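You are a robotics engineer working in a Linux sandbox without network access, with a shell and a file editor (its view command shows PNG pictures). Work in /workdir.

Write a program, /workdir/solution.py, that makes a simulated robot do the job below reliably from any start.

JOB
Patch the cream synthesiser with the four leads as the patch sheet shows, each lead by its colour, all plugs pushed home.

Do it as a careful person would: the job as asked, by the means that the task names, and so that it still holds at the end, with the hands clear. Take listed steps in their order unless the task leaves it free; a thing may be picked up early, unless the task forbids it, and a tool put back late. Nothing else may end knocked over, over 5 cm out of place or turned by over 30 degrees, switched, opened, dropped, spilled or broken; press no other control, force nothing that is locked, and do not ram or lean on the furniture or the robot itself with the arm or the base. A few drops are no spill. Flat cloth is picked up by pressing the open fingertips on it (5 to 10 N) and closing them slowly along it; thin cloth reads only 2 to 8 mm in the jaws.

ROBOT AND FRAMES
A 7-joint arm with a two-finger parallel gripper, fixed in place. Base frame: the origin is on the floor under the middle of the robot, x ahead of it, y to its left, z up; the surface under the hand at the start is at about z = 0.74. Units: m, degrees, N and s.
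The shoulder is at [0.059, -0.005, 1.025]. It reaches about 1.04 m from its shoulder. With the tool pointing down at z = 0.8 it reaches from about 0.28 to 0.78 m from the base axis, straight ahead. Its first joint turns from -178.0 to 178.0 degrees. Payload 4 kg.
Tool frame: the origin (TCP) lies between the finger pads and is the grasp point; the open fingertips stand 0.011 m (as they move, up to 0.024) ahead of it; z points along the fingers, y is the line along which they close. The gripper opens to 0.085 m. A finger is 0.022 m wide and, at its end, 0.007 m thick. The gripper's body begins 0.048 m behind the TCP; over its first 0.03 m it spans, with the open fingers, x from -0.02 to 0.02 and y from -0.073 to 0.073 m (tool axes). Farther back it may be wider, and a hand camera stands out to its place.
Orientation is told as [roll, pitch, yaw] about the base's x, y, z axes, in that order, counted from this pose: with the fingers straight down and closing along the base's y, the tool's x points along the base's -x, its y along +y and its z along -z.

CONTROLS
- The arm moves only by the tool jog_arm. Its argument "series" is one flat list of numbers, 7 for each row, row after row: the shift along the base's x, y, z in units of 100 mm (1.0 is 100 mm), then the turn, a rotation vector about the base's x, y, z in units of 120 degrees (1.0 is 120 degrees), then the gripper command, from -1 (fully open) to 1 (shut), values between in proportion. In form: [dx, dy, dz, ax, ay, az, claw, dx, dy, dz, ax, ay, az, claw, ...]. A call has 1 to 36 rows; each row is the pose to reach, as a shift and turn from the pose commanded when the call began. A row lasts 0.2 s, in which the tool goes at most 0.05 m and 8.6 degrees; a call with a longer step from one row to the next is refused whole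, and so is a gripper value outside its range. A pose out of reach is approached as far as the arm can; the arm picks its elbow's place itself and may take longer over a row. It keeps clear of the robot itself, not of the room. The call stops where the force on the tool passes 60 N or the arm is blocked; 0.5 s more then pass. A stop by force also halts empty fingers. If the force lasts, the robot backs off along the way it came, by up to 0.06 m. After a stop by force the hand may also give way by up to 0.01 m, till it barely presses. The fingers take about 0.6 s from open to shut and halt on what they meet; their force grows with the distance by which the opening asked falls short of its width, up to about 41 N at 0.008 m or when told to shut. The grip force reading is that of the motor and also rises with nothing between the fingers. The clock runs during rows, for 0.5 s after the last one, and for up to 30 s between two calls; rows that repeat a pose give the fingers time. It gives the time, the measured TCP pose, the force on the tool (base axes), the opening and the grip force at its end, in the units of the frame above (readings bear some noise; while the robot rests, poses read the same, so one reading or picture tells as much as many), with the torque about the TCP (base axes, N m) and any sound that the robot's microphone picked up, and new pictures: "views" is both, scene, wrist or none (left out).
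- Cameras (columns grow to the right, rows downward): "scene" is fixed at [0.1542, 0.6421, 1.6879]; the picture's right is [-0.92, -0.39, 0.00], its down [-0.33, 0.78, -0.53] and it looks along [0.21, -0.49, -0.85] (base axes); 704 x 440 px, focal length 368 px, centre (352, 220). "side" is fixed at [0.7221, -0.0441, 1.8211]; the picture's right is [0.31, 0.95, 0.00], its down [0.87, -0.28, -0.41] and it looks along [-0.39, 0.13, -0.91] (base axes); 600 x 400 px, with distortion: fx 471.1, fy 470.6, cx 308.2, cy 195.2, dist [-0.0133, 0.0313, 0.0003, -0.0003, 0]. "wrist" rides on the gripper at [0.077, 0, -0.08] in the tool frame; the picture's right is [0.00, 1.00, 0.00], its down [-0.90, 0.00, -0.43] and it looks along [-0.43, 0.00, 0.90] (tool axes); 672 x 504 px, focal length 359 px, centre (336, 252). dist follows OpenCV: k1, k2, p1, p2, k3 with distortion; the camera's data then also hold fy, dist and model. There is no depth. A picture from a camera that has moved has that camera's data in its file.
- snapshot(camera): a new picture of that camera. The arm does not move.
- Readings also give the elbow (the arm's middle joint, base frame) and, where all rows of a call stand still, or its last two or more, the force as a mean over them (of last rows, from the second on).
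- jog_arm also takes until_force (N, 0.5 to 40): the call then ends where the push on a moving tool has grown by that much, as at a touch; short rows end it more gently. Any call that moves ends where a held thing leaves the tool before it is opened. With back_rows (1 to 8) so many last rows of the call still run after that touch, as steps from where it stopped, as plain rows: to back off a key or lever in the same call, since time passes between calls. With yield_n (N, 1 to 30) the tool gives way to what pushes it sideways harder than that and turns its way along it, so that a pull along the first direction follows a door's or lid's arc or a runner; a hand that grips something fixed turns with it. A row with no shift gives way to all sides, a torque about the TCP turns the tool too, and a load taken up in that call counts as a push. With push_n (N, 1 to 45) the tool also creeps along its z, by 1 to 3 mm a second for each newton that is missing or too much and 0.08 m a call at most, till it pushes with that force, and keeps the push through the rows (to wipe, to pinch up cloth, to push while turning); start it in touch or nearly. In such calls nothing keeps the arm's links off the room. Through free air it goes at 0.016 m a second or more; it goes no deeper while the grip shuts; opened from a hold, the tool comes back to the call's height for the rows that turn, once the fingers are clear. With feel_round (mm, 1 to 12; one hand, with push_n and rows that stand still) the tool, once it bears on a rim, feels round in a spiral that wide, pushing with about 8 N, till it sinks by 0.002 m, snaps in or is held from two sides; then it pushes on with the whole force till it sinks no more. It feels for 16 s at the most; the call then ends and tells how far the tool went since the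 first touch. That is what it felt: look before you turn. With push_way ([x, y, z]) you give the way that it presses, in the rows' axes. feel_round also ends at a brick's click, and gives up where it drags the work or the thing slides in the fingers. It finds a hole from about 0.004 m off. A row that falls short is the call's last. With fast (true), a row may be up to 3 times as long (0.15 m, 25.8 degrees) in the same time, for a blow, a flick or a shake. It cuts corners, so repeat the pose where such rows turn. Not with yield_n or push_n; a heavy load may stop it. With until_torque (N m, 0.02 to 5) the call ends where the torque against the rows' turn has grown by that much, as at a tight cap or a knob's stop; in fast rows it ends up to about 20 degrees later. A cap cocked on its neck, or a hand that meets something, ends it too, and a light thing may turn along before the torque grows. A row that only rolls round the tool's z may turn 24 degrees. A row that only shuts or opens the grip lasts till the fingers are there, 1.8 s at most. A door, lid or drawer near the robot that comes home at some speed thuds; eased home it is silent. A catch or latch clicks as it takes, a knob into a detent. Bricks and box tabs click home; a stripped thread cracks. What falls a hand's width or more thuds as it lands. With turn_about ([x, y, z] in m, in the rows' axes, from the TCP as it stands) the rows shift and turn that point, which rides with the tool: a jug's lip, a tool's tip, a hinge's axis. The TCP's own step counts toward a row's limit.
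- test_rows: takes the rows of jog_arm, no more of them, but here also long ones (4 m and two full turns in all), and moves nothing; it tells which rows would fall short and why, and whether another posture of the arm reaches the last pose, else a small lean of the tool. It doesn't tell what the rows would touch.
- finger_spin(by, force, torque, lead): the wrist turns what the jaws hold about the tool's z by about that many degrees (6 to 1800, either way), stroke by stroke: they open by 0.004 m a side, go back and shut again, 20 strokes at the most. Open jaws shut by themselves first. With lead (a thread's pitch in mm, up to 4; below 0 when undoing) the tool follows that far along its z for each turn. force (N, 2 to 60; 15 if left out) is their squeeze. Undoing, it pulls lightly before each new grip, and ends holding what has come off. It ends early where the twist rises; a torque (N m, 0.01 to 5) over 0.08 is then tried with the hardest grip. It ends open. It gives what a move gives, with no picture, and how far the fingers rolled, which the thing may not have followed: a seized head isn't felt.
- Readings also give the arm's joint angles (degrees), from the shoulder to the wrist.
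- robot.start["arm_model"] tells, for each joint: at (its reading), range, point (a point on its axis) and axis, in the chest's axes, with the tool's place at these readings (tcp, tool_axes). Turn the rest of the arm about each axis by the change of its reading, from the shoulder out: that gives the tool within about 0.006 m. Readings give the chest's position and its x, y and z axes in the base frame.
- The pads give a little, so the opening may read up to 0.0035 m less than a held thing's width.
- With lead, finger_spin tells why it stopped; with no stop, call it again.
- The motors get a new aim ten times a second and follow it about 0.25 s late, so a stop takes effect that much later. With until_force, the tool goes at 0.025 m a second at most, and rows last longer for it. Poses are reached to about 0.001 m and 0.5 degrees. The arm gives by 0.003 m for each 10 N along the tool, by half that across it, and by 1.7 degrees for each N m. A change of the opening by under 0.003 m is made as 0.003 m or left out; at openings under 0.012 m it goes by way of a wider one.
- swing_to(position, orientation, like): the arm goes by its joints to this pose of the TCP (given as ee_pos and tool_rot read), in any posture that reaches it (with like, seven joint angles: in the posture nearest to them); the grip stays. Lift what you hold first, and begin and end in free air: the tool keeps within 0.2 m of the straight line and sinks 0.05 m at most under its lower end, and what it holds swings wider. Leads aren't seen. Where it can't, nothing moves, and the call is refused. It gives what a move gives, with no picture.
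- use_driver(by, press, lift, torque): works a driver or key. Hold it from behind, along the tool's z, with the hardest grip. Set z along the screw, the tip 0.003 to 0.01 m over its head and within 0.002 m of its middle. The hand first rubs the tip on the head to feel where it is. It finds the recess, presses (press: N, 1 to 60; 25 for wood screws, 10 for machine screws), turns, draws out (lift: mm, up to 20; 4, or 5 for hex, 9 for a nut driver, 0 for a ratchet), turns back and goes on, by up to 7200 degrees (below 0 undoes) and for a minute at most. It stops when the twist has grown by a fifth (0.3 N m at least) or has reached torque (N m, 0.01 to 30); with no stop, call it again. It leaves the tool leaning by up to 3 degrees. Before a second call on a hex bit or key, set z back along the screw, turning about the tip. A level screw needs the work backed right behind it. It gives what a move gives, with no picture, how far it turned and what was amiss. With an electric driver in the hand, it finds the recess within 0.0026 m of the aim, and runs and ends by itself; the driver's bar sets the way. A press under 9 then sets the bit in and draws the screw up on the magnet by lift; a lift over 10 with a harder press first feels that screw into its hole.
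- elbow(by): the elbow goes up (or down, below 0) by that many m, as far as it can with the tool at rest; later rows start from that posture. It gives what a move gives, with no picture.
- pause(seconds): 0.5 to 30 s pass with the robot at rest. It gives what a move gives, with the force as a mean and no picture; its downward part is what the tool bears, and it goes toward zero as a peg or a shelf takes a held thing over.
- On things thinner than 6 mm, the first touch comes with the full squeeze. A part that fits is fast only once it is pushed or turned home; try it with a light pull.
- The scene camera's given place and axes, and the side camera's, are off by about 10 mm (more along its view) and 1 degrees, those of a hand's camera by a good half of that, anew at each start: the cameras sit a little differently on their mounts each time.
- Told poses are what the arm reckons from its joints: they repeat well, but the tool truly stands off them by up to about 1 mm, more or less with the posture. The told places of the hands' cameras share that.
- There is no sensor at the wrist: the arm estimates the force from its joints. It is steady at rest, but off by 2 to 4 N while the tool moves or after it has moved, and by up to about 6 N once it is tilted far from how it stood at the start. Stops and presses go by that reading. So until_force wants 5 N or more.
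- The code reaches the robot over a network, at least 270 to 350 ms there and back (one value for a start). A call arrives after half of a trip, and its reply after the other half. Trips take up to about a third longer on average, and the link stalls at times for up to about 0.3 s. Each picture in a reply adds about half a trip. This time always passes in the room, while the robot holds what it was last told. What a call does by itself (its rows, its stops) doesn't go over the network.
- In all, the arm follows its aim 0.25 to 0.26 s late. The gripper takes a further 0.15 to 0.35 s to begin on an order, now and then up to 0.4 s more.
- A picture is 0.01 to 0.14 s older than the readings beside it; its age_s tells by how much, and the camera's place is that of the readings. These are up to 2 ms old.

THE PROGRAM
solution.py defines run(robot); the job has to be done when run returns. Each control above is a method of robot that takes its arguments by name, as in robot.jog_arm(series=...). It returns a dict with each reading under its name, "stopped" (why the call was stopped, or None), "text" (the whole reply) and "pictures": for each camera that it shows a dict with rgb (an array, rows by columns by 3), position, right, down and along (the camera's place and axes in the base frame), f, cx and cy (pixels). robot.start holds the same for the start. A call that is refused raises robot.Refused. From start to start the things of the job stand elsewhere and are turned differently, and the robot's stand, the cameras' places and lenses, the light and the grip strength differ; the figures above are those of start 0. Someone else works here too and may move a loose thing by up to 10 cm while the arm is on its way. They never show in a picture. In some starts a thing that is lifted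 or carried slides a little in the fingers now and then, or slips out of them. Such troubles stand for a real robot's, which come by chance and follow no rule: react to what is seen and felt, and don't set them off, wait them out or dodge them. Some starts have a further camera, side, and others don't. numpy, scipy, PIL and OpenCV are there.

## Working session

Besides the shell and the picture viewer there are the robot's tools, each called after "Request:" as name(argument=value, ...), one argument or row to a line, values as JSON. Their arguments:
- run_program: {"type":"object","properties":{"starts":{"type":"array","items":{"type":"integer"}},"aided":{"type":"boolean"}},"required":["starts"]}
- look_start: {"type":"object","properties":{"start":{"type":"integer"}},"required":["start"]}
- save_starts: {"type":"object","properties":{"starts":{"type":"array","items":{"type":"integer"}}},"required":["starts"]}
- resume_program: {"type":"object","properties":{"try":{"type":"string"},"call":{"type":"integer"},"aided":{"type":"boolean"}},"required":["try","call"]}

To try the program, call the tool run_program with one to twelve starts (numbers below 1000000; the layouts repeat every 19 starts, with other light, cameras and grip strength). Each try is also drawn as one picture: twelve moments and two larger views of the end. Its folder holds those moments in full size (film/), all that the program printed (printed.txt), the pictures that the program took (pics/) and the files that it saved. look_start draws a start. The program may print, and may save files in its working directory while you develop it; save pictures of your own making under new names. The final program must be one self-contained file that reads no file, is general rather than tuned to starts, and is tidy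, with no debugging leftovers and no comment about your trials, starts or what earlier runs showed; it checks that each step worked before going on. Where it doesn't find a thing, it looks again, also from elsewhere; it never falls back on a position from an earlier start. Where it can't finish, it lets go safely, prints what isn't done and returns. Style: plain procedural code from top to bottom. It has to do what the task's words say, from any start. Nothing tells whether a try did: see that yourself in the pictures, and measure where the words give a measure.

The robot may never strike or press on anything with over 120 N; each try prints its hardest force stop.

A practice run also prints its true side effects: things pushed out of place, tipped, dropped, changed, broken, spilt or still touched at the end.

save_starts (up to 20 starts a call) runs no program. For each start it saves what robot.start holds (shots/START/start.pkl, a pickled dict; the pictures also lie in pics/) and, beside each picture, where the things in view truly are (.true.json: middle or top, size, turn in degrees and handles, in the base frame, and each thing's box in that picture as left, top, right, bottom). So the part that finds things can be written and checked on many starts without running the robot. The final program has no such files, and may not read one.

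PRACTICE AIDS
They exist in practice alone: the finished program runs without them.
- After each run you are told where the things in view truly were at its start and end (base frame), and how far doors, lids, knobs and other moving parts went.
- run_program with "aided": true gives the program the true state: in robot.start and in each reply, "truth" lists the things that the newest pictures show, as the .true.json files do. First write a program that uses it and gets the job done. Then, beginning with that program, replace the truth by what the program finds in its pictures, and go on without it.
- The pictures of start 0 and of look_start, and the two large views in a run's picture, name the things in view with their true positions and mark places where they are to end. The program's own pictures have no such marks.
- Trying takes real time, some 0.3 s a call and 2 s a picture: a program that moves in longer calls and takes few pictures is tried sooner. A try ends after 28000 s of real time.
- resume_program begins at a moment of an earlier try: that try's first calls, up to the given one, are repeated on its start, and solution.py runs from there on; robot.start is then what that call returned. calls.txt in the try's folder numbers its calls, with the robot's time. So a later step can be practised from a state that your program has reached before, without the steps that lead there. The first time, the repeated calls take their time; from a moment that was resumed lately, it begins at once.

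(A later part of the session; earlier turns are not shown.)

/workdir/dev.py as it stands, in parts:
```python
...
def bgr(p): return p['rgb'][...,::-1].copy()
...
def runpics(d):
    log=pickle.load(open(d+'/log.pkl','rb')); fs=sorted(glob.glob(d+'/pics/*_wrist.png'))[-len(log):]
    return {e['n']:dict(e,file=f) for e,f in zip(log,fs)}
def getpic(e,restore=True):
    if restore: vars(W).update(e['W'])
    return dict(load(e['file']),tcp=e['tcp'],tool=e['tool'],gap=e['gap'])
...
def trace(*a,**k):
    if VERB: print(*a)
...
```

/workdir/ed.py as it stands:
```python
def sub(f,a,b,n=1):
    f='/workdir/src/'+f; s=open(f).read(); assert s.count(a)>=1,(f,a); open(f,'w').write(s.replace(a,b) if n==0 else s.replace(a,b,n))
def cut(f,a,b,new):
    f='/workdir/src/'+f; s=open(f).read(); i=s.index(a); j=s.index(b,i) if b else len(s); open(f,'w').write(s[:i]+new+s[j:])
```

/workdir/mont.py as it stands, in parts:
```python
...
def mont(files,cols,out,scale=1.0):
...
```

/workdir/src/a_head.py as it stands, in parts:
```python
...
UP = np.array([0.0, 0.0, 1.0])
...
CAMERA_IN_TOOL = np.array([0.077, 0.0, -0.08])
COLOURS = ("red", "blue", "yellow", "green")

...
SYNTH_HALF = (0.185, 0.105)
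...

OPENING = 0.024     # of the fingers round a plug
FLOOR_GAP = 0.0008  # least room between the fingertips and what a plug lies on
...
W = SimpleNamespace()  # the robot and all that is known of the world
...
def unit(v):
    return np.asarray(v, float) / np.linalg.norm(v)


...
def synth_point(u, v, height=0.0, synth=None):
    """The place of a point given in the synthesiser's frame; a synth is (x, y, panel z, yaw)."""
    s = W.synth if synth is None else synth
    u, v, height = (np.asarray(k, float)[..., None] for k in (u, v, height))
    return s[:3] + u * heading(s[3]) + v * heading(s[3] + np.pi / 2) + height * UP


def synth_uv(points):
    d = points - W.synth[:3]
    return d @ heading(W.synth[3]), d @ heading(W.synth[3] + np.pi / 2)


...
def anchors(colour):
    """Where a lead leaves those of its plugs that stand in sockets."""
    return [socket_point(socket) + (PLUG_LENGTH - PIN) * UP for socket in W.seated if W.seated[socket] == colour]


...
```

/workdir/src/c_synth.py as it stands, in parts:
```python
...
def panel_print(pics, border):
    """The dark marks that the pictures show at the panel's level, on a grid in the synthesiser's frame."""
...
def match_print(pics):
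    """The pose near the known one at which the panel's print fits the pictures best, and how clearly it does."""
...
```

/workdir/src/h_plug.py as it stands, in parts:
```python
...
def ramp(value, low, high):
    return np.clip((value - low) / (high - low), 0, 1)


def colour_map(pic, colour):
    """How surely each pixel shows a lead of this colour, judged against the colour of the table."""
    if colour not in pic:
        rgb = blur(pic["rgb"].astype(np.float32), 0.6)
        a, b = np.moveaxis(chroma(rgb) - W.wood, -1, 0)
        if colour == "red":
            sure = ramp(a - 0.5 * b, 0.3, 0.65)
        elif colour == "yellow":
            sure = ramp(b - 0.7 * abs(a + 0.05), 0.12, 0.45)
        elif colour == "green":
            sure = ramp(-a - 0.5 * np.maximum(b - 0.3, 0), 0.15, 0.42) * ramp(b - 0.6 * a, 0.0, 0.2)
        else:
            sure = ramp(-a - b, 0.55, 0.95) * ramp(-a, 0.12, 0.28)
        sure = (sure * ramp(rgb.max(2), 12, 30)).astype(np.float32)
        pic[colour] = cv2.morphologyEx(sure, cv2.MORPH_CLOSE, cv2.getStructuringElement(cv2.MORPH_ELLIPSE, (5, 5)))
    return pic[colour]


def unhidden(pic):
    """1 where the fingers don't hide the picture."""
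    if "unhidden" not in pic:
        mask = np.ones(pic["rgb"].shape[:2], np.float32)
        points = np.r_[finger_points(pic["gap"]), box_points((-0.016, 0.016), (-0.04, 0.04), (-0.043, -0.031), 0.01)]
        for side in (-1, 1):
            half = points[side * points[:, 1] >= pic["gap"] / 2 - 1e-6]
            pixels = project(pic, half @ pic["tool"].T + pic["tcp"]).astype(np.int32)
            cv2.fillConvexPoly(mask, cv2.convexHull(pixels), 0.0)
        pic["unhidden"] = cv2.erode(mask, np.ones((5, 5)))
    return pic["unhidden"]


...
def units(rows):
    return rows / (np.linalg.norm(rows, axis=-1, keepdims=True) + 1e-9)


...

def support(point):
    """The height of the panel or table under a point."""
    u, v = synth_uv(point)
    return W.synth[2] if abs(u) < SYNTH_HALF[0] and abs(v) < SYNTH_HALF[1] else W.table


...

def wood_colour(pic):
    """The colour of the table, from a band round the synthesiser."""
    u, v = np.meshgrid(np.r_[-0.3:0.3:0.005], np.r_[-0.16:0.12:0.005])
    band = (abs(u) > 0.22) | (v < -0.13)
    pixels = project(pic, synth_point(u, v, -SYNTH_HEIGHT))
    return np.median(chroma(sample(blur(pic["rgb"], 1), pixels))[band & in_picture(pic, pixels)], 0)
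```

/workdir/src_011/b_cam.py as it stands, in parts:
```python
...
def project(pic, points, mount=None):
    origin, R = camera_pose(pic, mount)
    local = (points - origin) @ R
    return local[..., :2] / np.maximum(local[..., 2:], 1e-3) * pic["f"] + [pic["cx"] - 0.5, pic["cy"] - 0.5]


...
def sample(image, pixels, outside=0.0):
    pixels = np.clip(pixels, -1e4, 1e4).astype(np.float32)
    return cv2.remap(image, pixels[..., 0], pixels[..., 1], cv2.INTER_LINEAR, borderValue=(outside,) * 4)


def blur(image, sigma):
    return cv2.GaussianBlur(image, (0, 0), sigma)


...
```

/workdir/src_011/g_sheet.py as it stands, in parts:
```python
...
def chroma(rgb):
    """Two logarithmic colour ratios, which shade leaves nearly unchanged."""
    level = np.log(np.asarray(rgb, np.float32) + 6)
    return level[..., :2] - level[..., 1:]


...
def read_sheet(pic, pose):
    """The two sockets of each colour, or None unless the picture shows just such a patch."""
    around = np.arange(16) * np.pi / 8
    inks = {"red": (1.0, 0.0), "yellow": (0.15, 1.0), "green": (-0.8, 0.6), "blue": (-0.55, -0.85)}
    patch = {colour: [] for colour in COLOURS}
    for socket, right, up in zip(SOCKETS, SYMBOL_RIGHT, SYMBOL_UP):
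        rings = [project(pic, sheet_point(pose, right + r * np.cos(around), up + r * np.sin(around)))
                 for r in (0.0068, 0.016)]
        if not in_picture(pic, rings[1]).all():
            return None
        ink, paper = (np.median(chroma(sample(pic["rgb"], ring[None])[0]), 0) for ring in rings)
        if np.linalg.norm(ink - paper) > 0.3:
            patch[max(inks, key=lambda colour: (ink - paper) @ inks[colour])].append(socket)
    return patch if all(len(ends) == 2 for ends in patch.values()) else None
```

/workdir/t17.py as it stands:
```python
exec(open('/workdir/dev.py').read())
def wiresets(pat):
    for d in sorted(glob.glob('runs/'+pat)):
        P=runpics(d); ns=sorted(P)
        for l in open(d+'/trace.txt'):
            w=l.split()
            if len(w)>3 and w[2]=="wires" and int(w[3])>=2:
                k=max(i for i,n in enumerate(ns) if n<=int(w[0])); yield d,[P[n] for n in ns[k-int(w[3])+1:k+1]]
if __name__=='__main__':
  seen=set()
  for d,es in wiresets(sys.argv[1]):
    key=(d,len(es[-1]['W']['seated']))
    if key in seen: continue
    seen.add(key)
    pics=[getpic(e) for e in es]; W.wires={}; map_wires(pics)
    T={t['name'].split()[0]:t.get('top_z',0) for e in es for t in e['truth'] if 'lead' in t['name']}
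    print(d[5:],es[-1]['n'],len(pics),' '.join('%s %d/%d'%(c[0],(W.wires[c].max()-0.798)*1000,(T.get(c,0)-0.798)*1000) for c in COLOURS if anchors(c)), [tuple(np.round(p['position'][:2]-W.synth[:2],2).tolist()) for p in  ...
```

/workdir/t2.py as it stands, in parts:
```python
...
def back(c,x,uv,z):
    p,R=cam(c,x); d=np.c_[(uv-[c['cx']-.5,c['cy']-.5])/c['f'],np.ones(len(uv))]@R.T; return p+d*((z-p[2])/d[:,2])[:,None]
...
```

View /workdir/v/a.png

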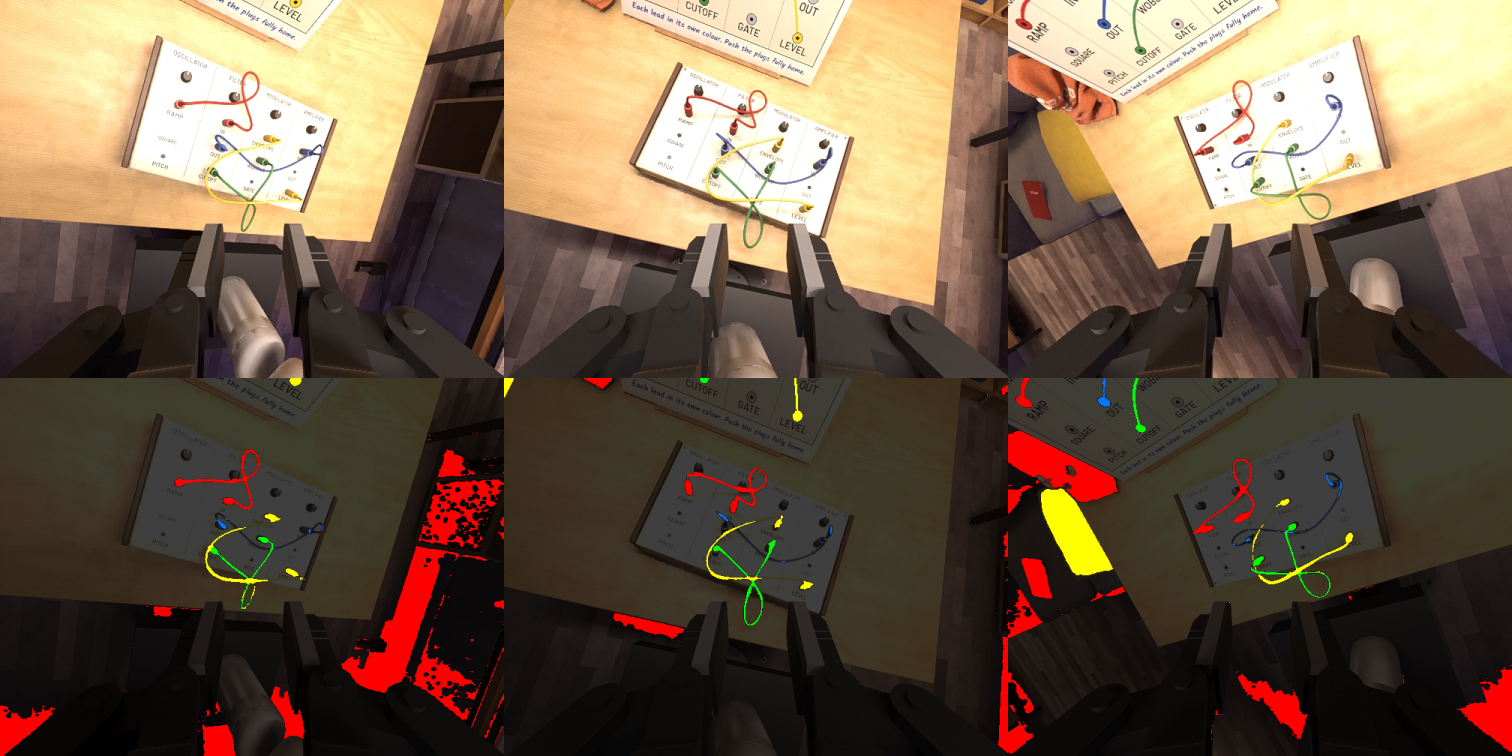

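```bash
cd /workdir; cp -r src src_016; python3 - <<'E'
from ed import *
cut('h_plug.py','def colour_map(','def unhidden(','''def likeness(tint, colour):
    """How surely a difference in chroma from the ground is that of a lead of this colour."""
    a, b = np.moveaxis(tint, -1, 0)
    if colour == "red":
        return ramp(a - 0.5 * b, 0.3, 0.65)
    if colour == "yellow":
        return ramp(b - 0.7 * abs(a + 0.05), 0.12, 0.45)
    if colour == "green":
        return ramp(-a - 0.5 * np.maximum(b - 0.3, 0), 0.15, 0.42) * ramp(b - 0.6 * a, 0.0, 0.2)
    return ramp(-a - b, 0.55, 0.95) * ramp(-a, 0.12, 0.28)


def colour_map(pic, colour):
    """How surely each pixel shows a lead of this colour, judged against the colour of the table."""
    if colour not in pic:
        rgb = blur(pic["rgb"].astype(np.float32), 0.6)
        sure = (likeness(chroma(rgb) - W.wood, colour) * ramp(rgb.max(2), 12, 30)).astype(np.float32)
        pic[colour] = cv2.morphologyEx(sure, cv2.MORPH_CLOSE, cv2.getStructuringElement(cv2.MORPH_ELLIPSE, (5, 5)))
    return pic[colour]


def cable_map(pic, colour):
    """How surely each pixel shows a thin cable of this colour, judged against what lies round it."""
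    if "tint" not in pic:
        rgb = blur(pic["rgb"].astype(np.float32), 0.7)
        pic["tint"] = (chroma(rgb) - chroma(cv2.medianBlur(pic["rgb"], 25))) * ramp(rgb.max(2), 15, 50)[..., None]
    return likeness(pic["tint"] * (2.2 if colour == "blue" else 1.3), colour).astype(np.float32)


''')
sub('h_plug.py','def wood_colour(','''def trace_cable(pics, colour, start, direction, length):
    """The course of a cable that leaves start in this direction, and for each of its points how surely it is seen."""
    maps = [np.where(unhidden(pic) > 0, blur(cable_map(pic, colour), 1.0), UNSEEN).astype(np.float32) for pic in pics]
    rng, courses, directions, costs = np.random.default_rng(0), start[None, None], direction[None], np.zeros(1)

    def sureness(points):
        return np.prod([0.1 + sample(image, project(pic, points), UNSEEN) for pic, image in zip(pics, maps)], 0) ** (1 / len(pics))

    for _ in range(int(length / CABLE_STEP)):
        parent = np.arange(12000) % len(courses)
        bend = rng.normal(size=(len(parent), 3)) * rng.choice([0.1, 0.3], (len(parent), 1))
        onward = units(directions[parent] + bend)
        points = courses[parent, -1] + CABLE_STEP * onward
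        cost = costs[parent] - np.log(sureness(points[:, None])[:, 0]) + 4 * (1 - (onward * directions[parent]).sum(1))
        cost += 300 * np.maximum(0, support(points) - points[:, 2])
        order = np.argsort(cost)
        keys = np.rint(np.c_[points / 0.002, onward / 0.5])[order] @ 1000.0 ** np.r_[0, 1, 2, 3, 3.4, 3.8]
        best = order[np.sort(np.unique(keys, return_index=True)[1])[:600]]
        courses = np.concatenate([courses[parent[best]], points[best, None]], 1)
        directions, costs = onward[best], cost[best]
    return courses[0], sureness(courses[:1])[0]


def wood_colour(''')
sub('h_plug.py','''def support(point):
    """The height of the panel or table under a point."""
    u, v = synth_uv(point)
    return W.synth[2] if abs(u) < SYNTH_HALF[0] and abs(v) < SYNTH_HALF[1] else W.table''','''def support(points):
    """The height of the panel or table under points."""
    u, v = synth_uv(points)
    return np.where((abs(u) < SYNTH_HALF[0]) & (abs(v) < SYNTH_HALF[1]), W.synth[2], W.table)''')
sub('a_head.py','OPENING = 0.024','CABLE_LENGTH, CABLE_STEP = 0.4, 0.008\nUNSEEN = 0.25       # how much a hidden place counts as showing a cable\n\nOPENING = 0.024')
E
cat > t21.py <<'E'
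exec(open('/workdir/t17.py').read().split("if __name__")[0])
sets=[es for d,es in wiresets(sys.argv[1]) if es[-1]['n']==int(sys.argv[2])]
pics=[getpic(e) for e in sets[0]]
ims=[bgr(p) for p in pics]
cols={'red':(0,0,255),'blue':(255,120,0),'yellow':(0,255,255),'green':(0,255,0)}
for c in COLOURS:
    for a in anchors(c)[:2]:
        t=time.time(); course,sure=trace_cable(pics,c,a,UP,0.4)
        print(c,round(time.time()-t,2),round(course[:,2].max()-0.798,3),[round(float(np.linalg.norm(course-b,axis=1)[25:].min()),3) for b in anchors(c)],''.join(str(int(min(9,s*9))) for s in sure))
        for p,im in zip(pics,ims):
            for u in project(p,course): cv2.circle(im,tuple(int(k) for k in u),1,(0,0,0),-1)
for p in pics:
    im=(bgr(p)*0.25).astype(np.uint8)
    for c in COLOURS: im[cable_map(p,c)>0.4]=cols[c]
    ims.append(im)
mont([im[:380] for im in ims],len(pics),'/workdir/v/a.png',0.75)
E
python3 t21.py 016_start0 409
```

```text
red 0.45 0.102 [0.107, 0.031] 857877567777777898887665566775767668977777777743333
red 0.34 0.398 [0.249, 0.197] 977743323333111122221322222222222111111111124444444
blue 0.34 0.368 [0.195, 0.18] 012221111111111111111111111111111111111122222222222
blue 0.32 0.419 [0.266, 0.197] 233321111111111111123222222222444444444444444444444
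yellow 0.3 0.075 [0.122, 0.003] 757553556555534477775678866536777788888888888787689
yellow 0.29 0.073 [0.005, 0.107] 988877787788888887778763657887557786443555655555579
green 0.32 0.397 [0.179, 0.202] 212321111111123221111111111111111111111111112444444
green 0.35 0.071 [0.079, 0.087] 312443444543124566655654566653332333322222333454344
```

View /workdir/v/a.png

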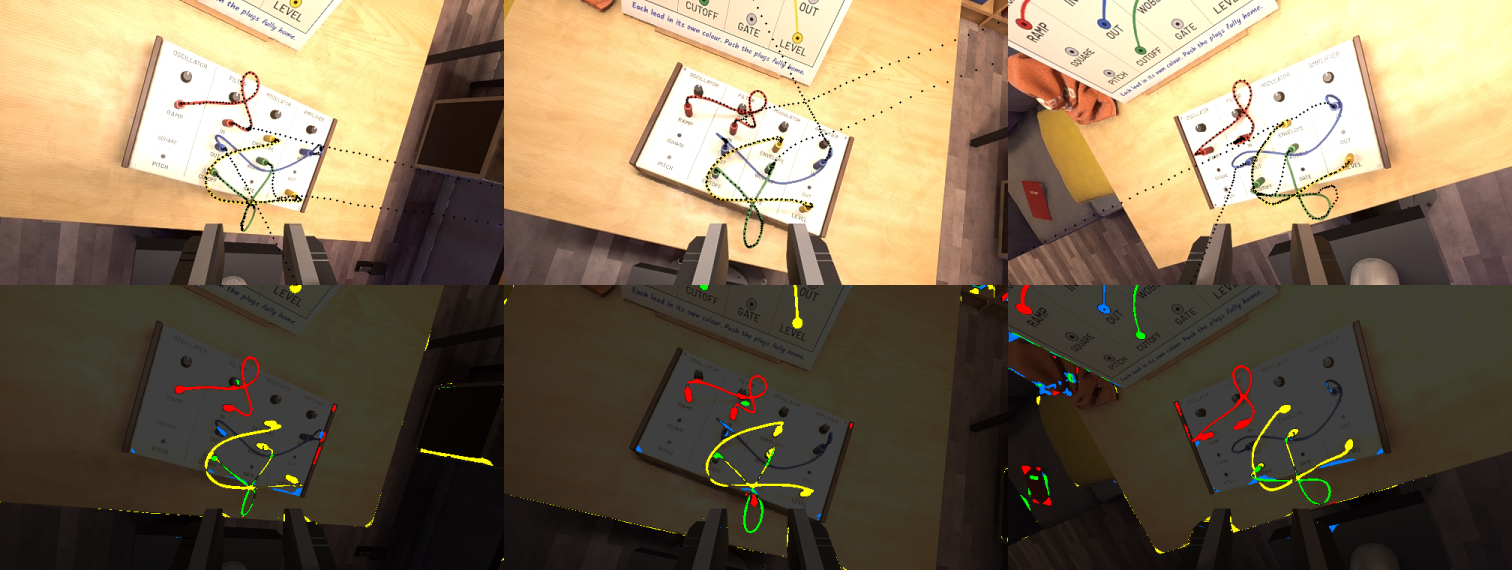

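```bash
cd /workdir; cat > t22.py <<'E'
exec(open('/workdir/t17.py').read().split("if __name__")[0])
ims=[]
for pat,k in (('016_start0',-1),('016_start5',-1),('016_start8',-1),('016_start16',-1),('011_start1',-1),('011_start2',-1)):
    sets=[es for d,es in wiresets(pat)]
    if not sets: continue
    p=getpic(sets[k][0]); c=project(p,synth_point(0,0,0.03)).astype(int)
    crop=np.s_[max(c[1]-110,0):c[1]+110,c[0]-150:c[0]+150]
    cable_map(p,'red'); rgb=blur(p['rgb'].astype(np.float32),0.7); back=cv2.medianBlur(p['rgb'],25).astype(np.float32)
    dark=np.log((back.mean(2)+6)/(rgb.mean(2)+6))[crop]; t=p['tint'][crop]
    plot=np.full((220,300,3),255,np.uint8); cv2.line(plot,(150,0),(150,220),(0,0,0)); cv2.line(plot,(0,130),(300,130),(0,0,0))
    for g in (-0.5,0.5): cv2.line(plot,(int(150+g*130),0),(int(150+g*130),220),(200,200,200)); cv2.line(plot,(0,int(130-g*130)),(300,int(130-g*130)),(200,200,200))
    m=np.linalg.norm(t,axis=-1)>0.08
    for (a,b),col in zip(t[m],bgr(p)[crop][m]): cv2.circle(plot,(int(150+a*130),int(130-b*130)),0,col.tolist(),-1)
    ims+= [cv2.resize(bgr(p)[crop],(300,220)),plot]
mont(ims,4,'/workdir/v/a.png',1.3)
E
python3 t22.py
```

```text
(no output)
```

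View /workdir/v/a.png

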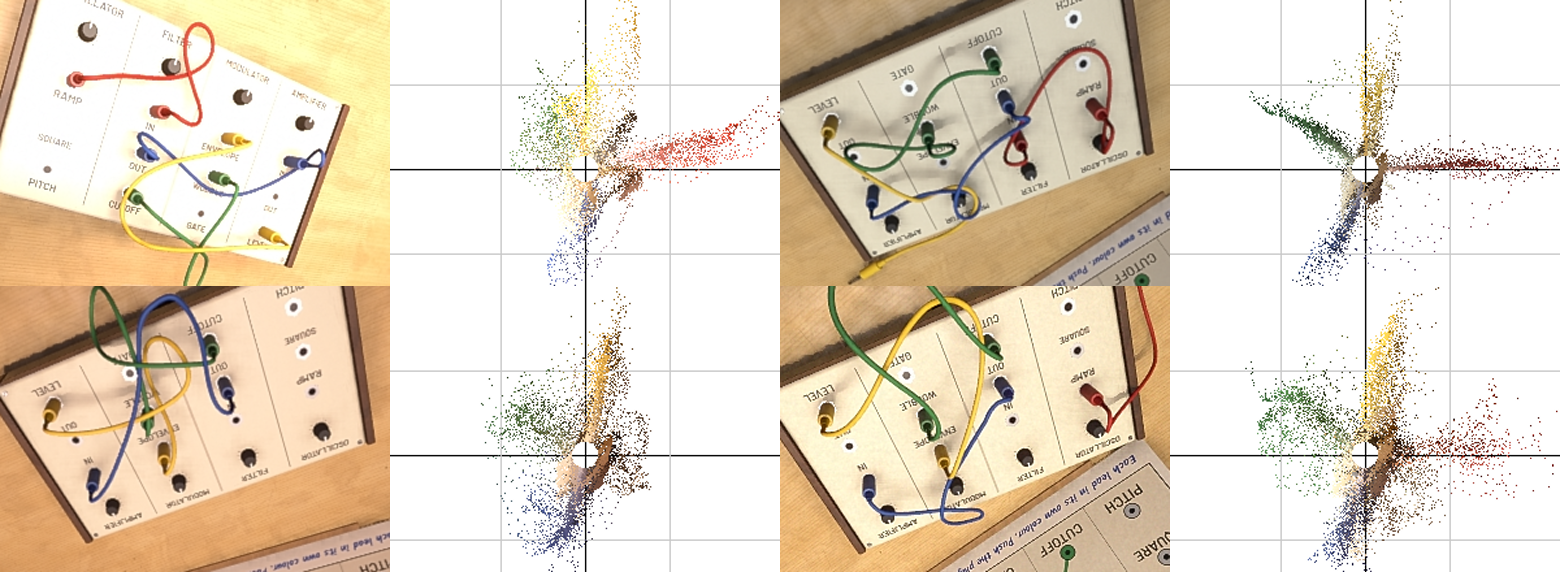

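```bash
cd /workdir; cp src_016/h_plug.py /tmp/h_old.py; python3 - <<'E'
from ed import *
old=open('/tmp/h_old.py').read()
cm=old[old.index('def colour_map('):old.index('def unhidden(')]
cut('h_plug.py','def likeness(','def unhidden(',cm+'''def cable_map(pic, colour):
    """How surely each pixel shows a thin cable of this colour, judged against what lies round it."""
    rgb, ground = blur(pic["rgb"].astype(np.float32), 0.7), cv2.medianBlur(pic["rgb"], 25)
    tint, ink = chroma(rgb) - chroma(ground), unit(INKS[colour])
    sure = ramp(tint @ ink - 0.7 * abs(tint @ [ink[1], -ink[0]]), 0.04, 0.2) * ramp(rgb.max(2), 15, 40)
    if colour == "blue":
        sure *= (rgb[..., 0] < 0.9 * ground[..., 0]) | (ground[..., 0] < 70)
    return np.where(unhidden(pic) > 0, blur(sure, 1.0), UNSEEN).astype(np.float32)


''')
sub('h_plug.py','maps = [np.where(unhidden(pic) > 0, blur(cable_map(pic, colour), 1.0), UNSEEN).astype(np.float32) for pic in pics]','maps = [cable_map(pic, colour) for pic in pics]')
sub('a_head.py','COLOURS = ("red", "blue", "yellow", "green")','INKS = {"red": (1.0, 0.0), "blue": (-0.45, -0.9), "yellow": (0.15, 1.0), "green": (-0.8, 0.6)}  # in chroma\nCOLOURS = tuple(INKS)')
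sub('g_sheet.py','''    inks = {"red": (1.0, 0.0), "yellow": (0.15, 1.0), "green": (-0.8, 0.6), "blue": (-0.55, -0.85)}\n''','')
sub('g_sheet.py','patch[max(inks, key=lambda colour: (ink - paper) @ inks[colour])]','patch[max(COLOURS, key=lambda colour: (ink - paper) @ INKS[colour])]')
sub('a_head.py','UNSEEN = 0.25 ','UNSEEN = 0.15 ')
E
cat > t23.py <<'E'
exec(open('/workdir/t17.py').read().split("if __name__")[0])
seen=set()
for d,es in wiresets(sys.argv[1]):
    key=(d,len(es[-1]['W']['seated']))
    if key in seen: continue
    seen.add(key)
    pics=[getpic(e) for e in es]
    T={t['name'].split()[0]:t.get('top_z',0) for e in es for t in e['truth'] if 'lead' in t['name']}
    out=[]
    for c in COLOURS:
        if anchors(c):
            s=c[0]+' %d:'%((T.get(c,0)-0.798)*1000)
            for a in anchors(c):
                course,sure=trace_cable(pics,c,a,UP,0.4)
                s+=' %d(%d'%((course[:,2].max()-0.798)*1000,sure.mean()*100)+(',%d)'%(1000*max(np.linalg.norm(course[-8:]-b,axis=1).min() for b in anchors(c) if not np.allclose(a,b))) if len(anchors(c))>1 else ')')
            out.append(s)
    print(d[9:],es[-1]['n'],len(pics),' | '.join(out))
E
python3 t23.py '016_*'
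```

```text
start0 57 3 b 68: 68(59)
start0 118 3 b 67: 388(31,315) 415(37,382)
start0 151 3 b 67: 395(28,332) 410(37,359) | y 86: 84(94)
start0 187 3 b 67: 395(33,332) 424(30,426) | y 219: 218(99,3) 218(100,3)
start0 246 3 r 73: 77(96) | b 67: 368(33,281) 424(32,426) | y 219: 219(99,4) 220(98,4)
start0 324 3 r 67: 99(93,28) 154(53,154) | b 67: 364(32,276) 416(36,383) | y 219: 218(99,4) 218(97,5)
start0 365 3 r 67: 100(94,28) 392(42,380) | b 67: 416(33,370) 424(31,425) | y 96: 94(91,4) 96(91,3) | g 70: 71(78)
start0 409 3 r 67: 100(95,29) 68(94,24) | b 67: 389(32,316) 415(37,382) | y 72: 73(92,1) 73(95,8) | g 70: 71(80,3) 72(79,7)
start16 57 3 b 69: 71(97)
start16 231 2 b 59: 56(64,239) 68(78,132)
start16 285 2 r 69: 66(67) | b 59: 56(67,149) 74(70,210)
start16 394 2 r 68: 341(52) | b 59: 55(60,255) 71(78,132) | y 91: 91(105)
start16 476 2 r 68: 371(69) | b 54: 58(63,254) 138(74,148) | y 155: 155(101,6) 152(101,9)
start16 510 2 r 68: 340(50) | b 54: 70(83,135) 69(75,133) | y 99: 136(103,72) 137(101,124) | g 90: 92(92)
start16 572 2 r 68: 340(47) | b 54: 57(62,258) 60(67,204) | y 98: 172(96,94) 145(102,130) | g 131: 124(88,45) 345(60,295)
start5 55 2 b 69: 76(57)
start5 91 2 b 68: 200(94,134) 379(66,332)
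start5 123 2 b 66: 152(88,83) 370(68,303) | y 71: 77(78)
start5 259 2 r 70: 71(54) | b 66: 151(87,75) 354(59,318) | y 71: 74(89)
start5 318 2 r 69: 371(49,309) 400(52,346) | b 66: 160(88,80) 378(69,332) | y 71: 73(92)
start5 355 2 r 69: 386(49,318) 397(51,361) | b 66: 77(84,18) 84(71,153) | y 69: 76(86) | g 67: 68(93)
start5 654 2 r 69: 345(48,286) 349(55,343) | b 66: 149(88,74) 361(60,324) | y 68: 71(90) | g 80: 396(43,315) 82(92,58)
start8 73 2 b 64: 68(101)
start8 113 2 b 62: 70(99) | y 73: 79(102)
start8 446 2 b 62: 435(45) | y 72: 82(98) | g 73: 80(70)
start8 492 2 b 80: 169(97) | y 71: 75(96) | g 72: 377(50,344) 74(77,64)
start8 723 2 b 87: 94(84,120) 84(90,4) | y 72: 76(93) | g 70: 366(51,330) 73(78,71)
start8 757 2 b 87: 84(83,124) 85(94,5) | y 72: 77(86,72) 402(64,320) | g 71: 423(54,343) 72(62,122)
```

```bash
cd /workdir; cat > t21.py <<'E'
exec(open('/workdir/t17.py').read().split("if __name__")[0])
ims=[]
for arg in sys.argv[1:]:
    pat,n,c=arg.split(':')
    sets=[es for d,es in wiresets(pat) if es[-1]['n']==int(n)]
    pics=[getpic(e) for e in sets[0]]
    res=[trace_cable(pics,c,a,UP,0.4) for a in anchors(c)]
    for course,sure in res: print(''.join(str(int(min(9,s*9))) for s in sure))
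    for p in (pics+pics)[:3]:
        k=project(p,np.mean(anchors(c),0)).astype(int); x0,y0=np.clip(k-[110,80],0,[450,340])
        a=cv2.resize(bgr(p)[y0:y0+160,x0:x0+220],None,fx=2,fy=2); b=cv2.resize((cable_map(p,c)[y0:y0+160,x0:x0+220,None]*[255,255,255]).astype(np.uint8),None,fx=2,fy=2)
        for (course,_),col in zip(res,((255,0,255),(0,0,255))):
            for u in project(p,course): cv2.circle(b,tuple(int(k) for k in (u-[x0,y0])*2),2,col,-1)
        ims.append(np.r_[a,b])
mont(ims,3,'/workdir/v/a.png',0.9)
E
python3 t21.py 016_start0:118:blue 016_start5:318:red
```

```text
737843211111111123111111111221111111113333333333333
847844211111111111112222222222533333333333333333333
836899997322222222222222222222222244444444444444444
988972222232778982222233222224444444444444444444444
```

View /workdir/v/a.png

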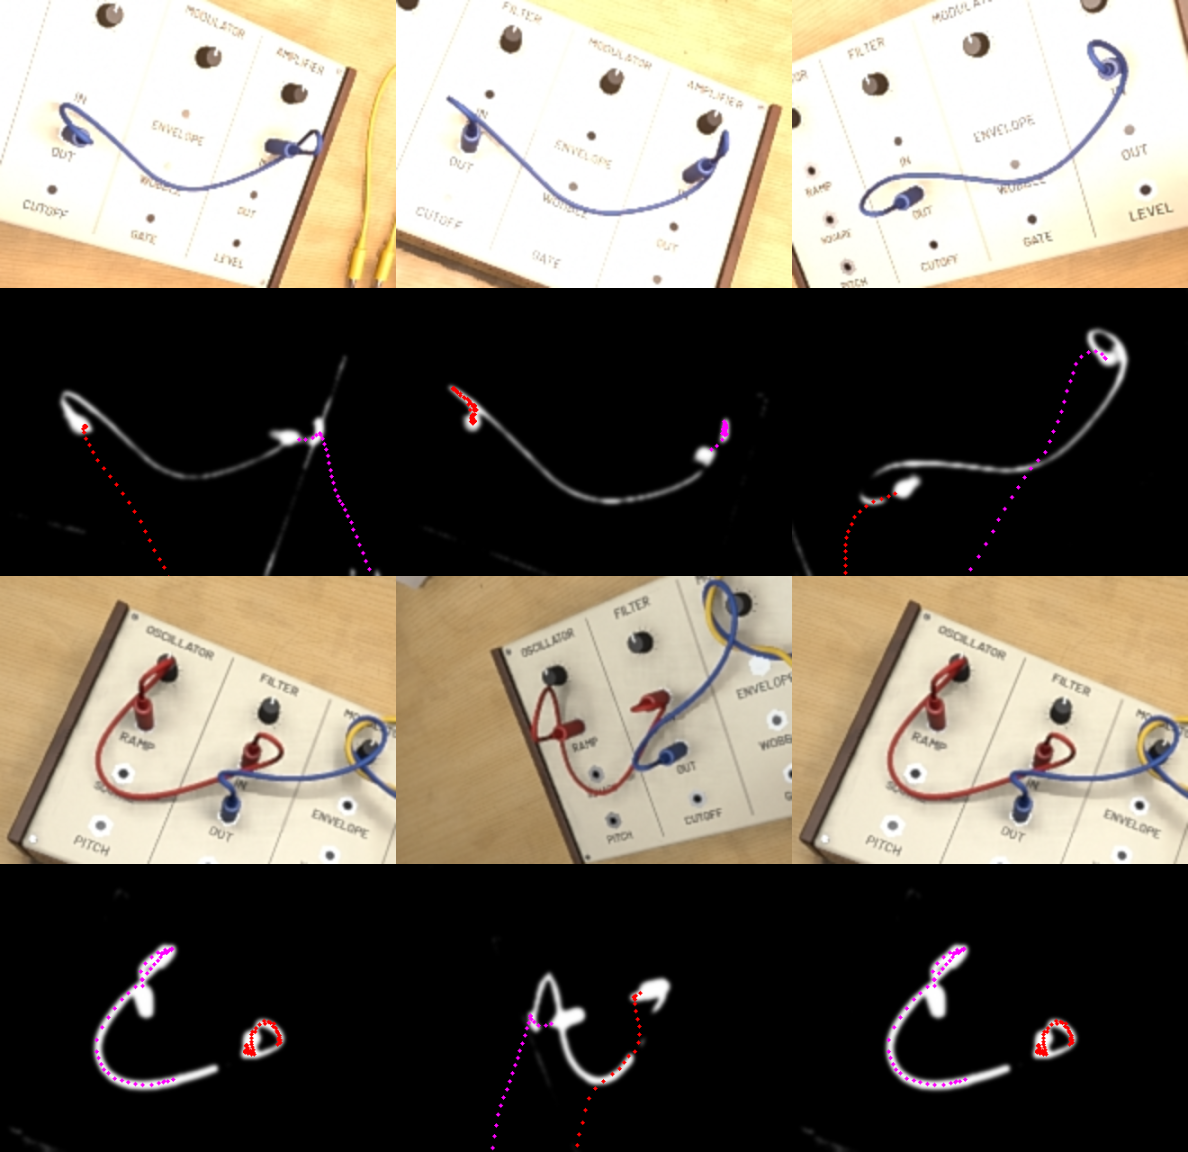

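```bash
cd /workdir; python3 - <<'E'
from ed import *
cut('h_plug.py','def trace_cable(','def wood_colour(','''def trace_cable(pics, colour, start, direction, length):
    """The course of a cable that leaves start in this direction, and for each of its points how surely it is seen."""
    maps = [cable_map(pic, colour) for pic in pics]
    rng, courses, directions, costs = np.random.default_rng(0), start[None, None], direction[None], np.zeros(1)

    def seen(points):
        return np.array([sample(image, project(pic, points[None]), UNSEEN)[0] for pic, image in zip(pics, maps)])

    for _ in range(int(length / CABLE_STEP)):
        parent = np.arange(20000) % len(courses)
        onward = units(directions[parent] + rng.normal(size=(len(parent), 3)) * rng.choice([0.1, 0.4], (len(parent), 1)))
        points = courses[parent, -1] + CABLE_STEP * onward
        doubt, height = -np.log(0.1 + seen(points)), points[:, 2] - support(points)
        cost = (costs[parent] + 0.5 * (doubt.max(0) + doubt.mean(0)) + 2.5 * (1 - (onward * directions[parent]).sum(1))
                + 3 * height + 300 * np.maximum(0, -height))
        order = np.argsort(cost)
        places = np.rint(np.c_[points / 0.003, onward / 0.6])[order] @ rng.random(6)
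        best = order[np.sort(np.unique(places, return_index=True)[1])[:1200]]
        courses = np.concatenate([courses[parent[best]], points[best, None]], 1)
        directions, costs = onward[best], cost[best]
    return courses[0], seen(courses[0]).min(0)


''')
E
sed -i 's/course\[:,2\].max()-0.798/course[sure>=min(0.3,sure.max()),2].max()-0.798/' t23.py; time python3 t23.py '016_*'
```

```text
start0 57 3 b 68: 75(29)
start0 118 3 b 67: 66(40,23) 71(37,3)
start0 151 3 b 67: 65(39,10) 67(33,3) | y 86: 85(69)
start0 187 3 b 67: 68(13,13) 69(43,14) | y 219: 217(81,3) 218(83,9)
start0 246 3 r 73: 73(78) | b 67: 67(24,5) 65(37,44) | y 219: 222(80,8) 145(80,128)
start0 324 3 r 67: 66(82,38) 67(82,2) | b 67: 68(37,4) 63(36,42) | y 219: 216(82,5) 145(82,130)
start0 365 3 r 67: 69(83,36) 67(84,1) | b 67: 66(44,11) 68(37,46) | y 96: 92(70,3) 94(70,1) | g 70: 73(55)
start0 409 3 r 67: 71(83,44) 63(82,2) | b 67: 62(41,22) 70(41,14) | y 72: 74(73,3) 70(73,6) | g 70: 70(56,1) 67(55,2)
start16 57 3 b 69: 67(78)
start16 231 2 b 59: 61(84,10) 62(90,3)
start16 285 2 r 69: 78(73) | b 59: 64(89,10) 64(87,7)
start16 394 2 r 68: 64(77) | b 59: 66(80,63) 68(86,145) | y 91: 90(93)
start16 476 2 r 68: 49(81) | b 54: 55(84,172) 60(58,112) | y 155: 152(86,7) 151(74,194)
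start16 510 2 r 68: 66(77) | b 54: 77(89,96) 53(82,5) | y 99: 100(89,30) 117(88,125) | g 90: 91(78)
start16 572 2 r 68: 75(76) | b 54: 164(91,127) 71(81,120) | y 98: 113(88,120) 79(89,151) | g 131: 126(70,45) 92(53,94)
start5 55 2 b 69: 72(69)
start5 91 2 b 68: 164(79,75) 65(79,158)
start5 123 2 b 66: 68(75,64) 58(79,99) | y 71: 74(71)
start5 259 2 r 70: 74(72) | b 66: 135(77,66) 105(80,163) | y 71: 75(87)
start5 318 2 r 69: 135(76,55) 66(76,89) | b 66: 110(75,36) 141(83,107) | y 71: 75(78)
start5 355 2 r 69: 96(73,15) 78(75,20) | b 66: 84(72,17) 125(71,96) | y 69: 74(66) | g 67: 70(79)
start5 654 2 r 69: 73(78,75) 78(72,32) | b 66: 142(74,68) 146(78,104) | y 68: 71(75) | g 80: 89(75,70) 126(79,38)
start8 73 2 b 64: 68(88)
start8 113 2 b 62: 65(88) | y 73: 77(89)
start8 446 2 b 62: 66(85) | y 72: 73(87) | g 73: 95(72)
start8 492 2 b 80: 85(81) | y 71: 74(81) | g 72: 76(63,11) 77(62,63)
start8 723 2 b 87: 98(82,90) 80(77,34) | y 72: 77(79) | g 70: 72(63,60) 72(62,70)
start8 757 2 b 87: 83(76,97) 79(81,2) | y 72: 74(72,72) 110(76,124) | g 71: 103(63,93) 77(68,74)
real	0m56.014s
user	0m55.749s
sys	0m0.200s
```

```bash
cd /workdir; cat t19.py; cat > t24.py <<'E'
exec(open('/workdir/t17.py').read().split("if __name__")[0])
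for d in sorted(glob.glob('runs/016_*')):
    P=runpics(d); ns=sorted(P); known=[int(l.split()[0]) for l in open(d+'/trace.txt') if ' known ' in l][0]
    cal=[getpic(P[n]) for n in ns if n<=known][-6:]; vars(W).update(P[[n for n in ns if n>known][0]]['W']); W.print=panel_print(cal,0)
    out=[]
    for _,es in list(wiresets(d[5:]))[::2]:
        pics=[getpic(e) for e in es]; t=[t for t in es[0]['truth'] if t['name']=='patch synthesiser'][0]
        W.synth=np.r_[np.array(t['centre'][:2])+[0.01,-0.085],W.synth[2],np.radians(t['yaw'])+0.05]
        pose,top,stay=match_print(pics); out.append('%d:%.2f/%d'%(len(pics),top,1000*np.linalg.norm(pose[:2]-t['centre'][:2])))
    print(d,*out)
E
python3 t24.py; grep -h gripped runs/016_*/trace.txt | awk '{print $4}' | sort -n | uniq -c | tr '\n' ' '
```

```text
exec(open('/workdir/dev.py').read())
for d in sorted(glob.glob('runs/'+sys.argv[1])):
    P=runpics(d); ns=sorted(P)
    kn=[int(l.split()[0]) for l in open(d+'/trace.txt') if ' known ' in l][0]
    cal=[getpic(P[n],False) for n in ns if n<=kn][-6:]
    vars(W).update(P[min(n for n in ns if n>kn)]['W']); W.print=panel_print(cal,0)
    cv2.imwrite('v/print.png',np.clip(128-W.print.T[::-1]*800,0,255))
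    holds={int(l.split()[0]) for l in open(d+'/trace.txt') if ' holes ' in l}
    rng=np.random.default_rng(0); res={'aim':[],'other':[]}
    for n in [n for n in ns if n>kn][::3]:
        pic=getpic(P[n]); true=W.synth.copy()
        if d.endswith('16') and n>70: true=np.array([0.5025,0.2567,0.7982,-1.8396])
        W.synth=true.copy(); t=time.time(); s,top,stay=match_print([pic]); e0=np.linalg.norm((s-true)*[1,1,1,0.1]); r0=stay/max(top,1e-9); top0=top
        W.synth=true+np.r_[[0.085*heading(true[3]),0.044*heading(true[3]+np.pi/2),rng.uniform(0.02,.1)*heading(rng.uniform(0,7))][n%3]*rng.choice([-1,1]),rng.uniform(-.05,.05)]
        s,top,stay=match_print([pic]); e1=np.linalg.norm((s-true)*[1,1,1,0.1])
        res['aim' if n in holds else 'other'].append((n,e0,top0,r0,e1,top,stay/max(top,1e-9)))
    for k,r in res.items():
        r=np.array(r); good=r[:,4]<0.008
        print(d[5:],k,len(r),'still wrong',[(int(x[0]),round(x[2],3),round(x[3],2)) for x in r if x[1]>0.008][:6],'| moved found',good.sum(),'top',np.percentile(r[good,5],[0,10,50]).round(3),'stay ratio',np.percentile(r[good,6],[50,90,100]).round(2),'wrong tops',r[~good,5].max(initial=0).round(3),'err',r[good,4].max().round(4),round((time.time()-t)/2,2))
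runs/016_start0 3:0.49/0 3:0.49/0 3:0.49/0 3:0.50/0 3:0.49/0 3:0.48/0
runs/016_start16 3:0.59/1 2:0.55/0 2:0.54/0 2:0.56/0 2:0.53/0 2:0.51/0 2:0.54/0 2:0.55/0
runs/016_start5 2:0.57/0 2:0.54/0 2:0.54/0 2:0.54/0 2:0.55/0 2:0.56/0 2:0.53/0 2:0.52/0 2:0.52/0 2:0.52/0 2:0.51/0 2:0.51/0 2:0.52/0
runs/016_start8 2:0.57/1 2:0.57/1 2:0.57/1 2:0.56/1 2:0.57/1 2:0.59/1 2:0.57/1 2:0.56/1 2:0.56/1 2:0.55/1 2:0.54/1 2:0.53/1 2:0.56/1
     12 0.0136      16 0.0137      18 0.014      27 0.0141       1 0.0144 
```

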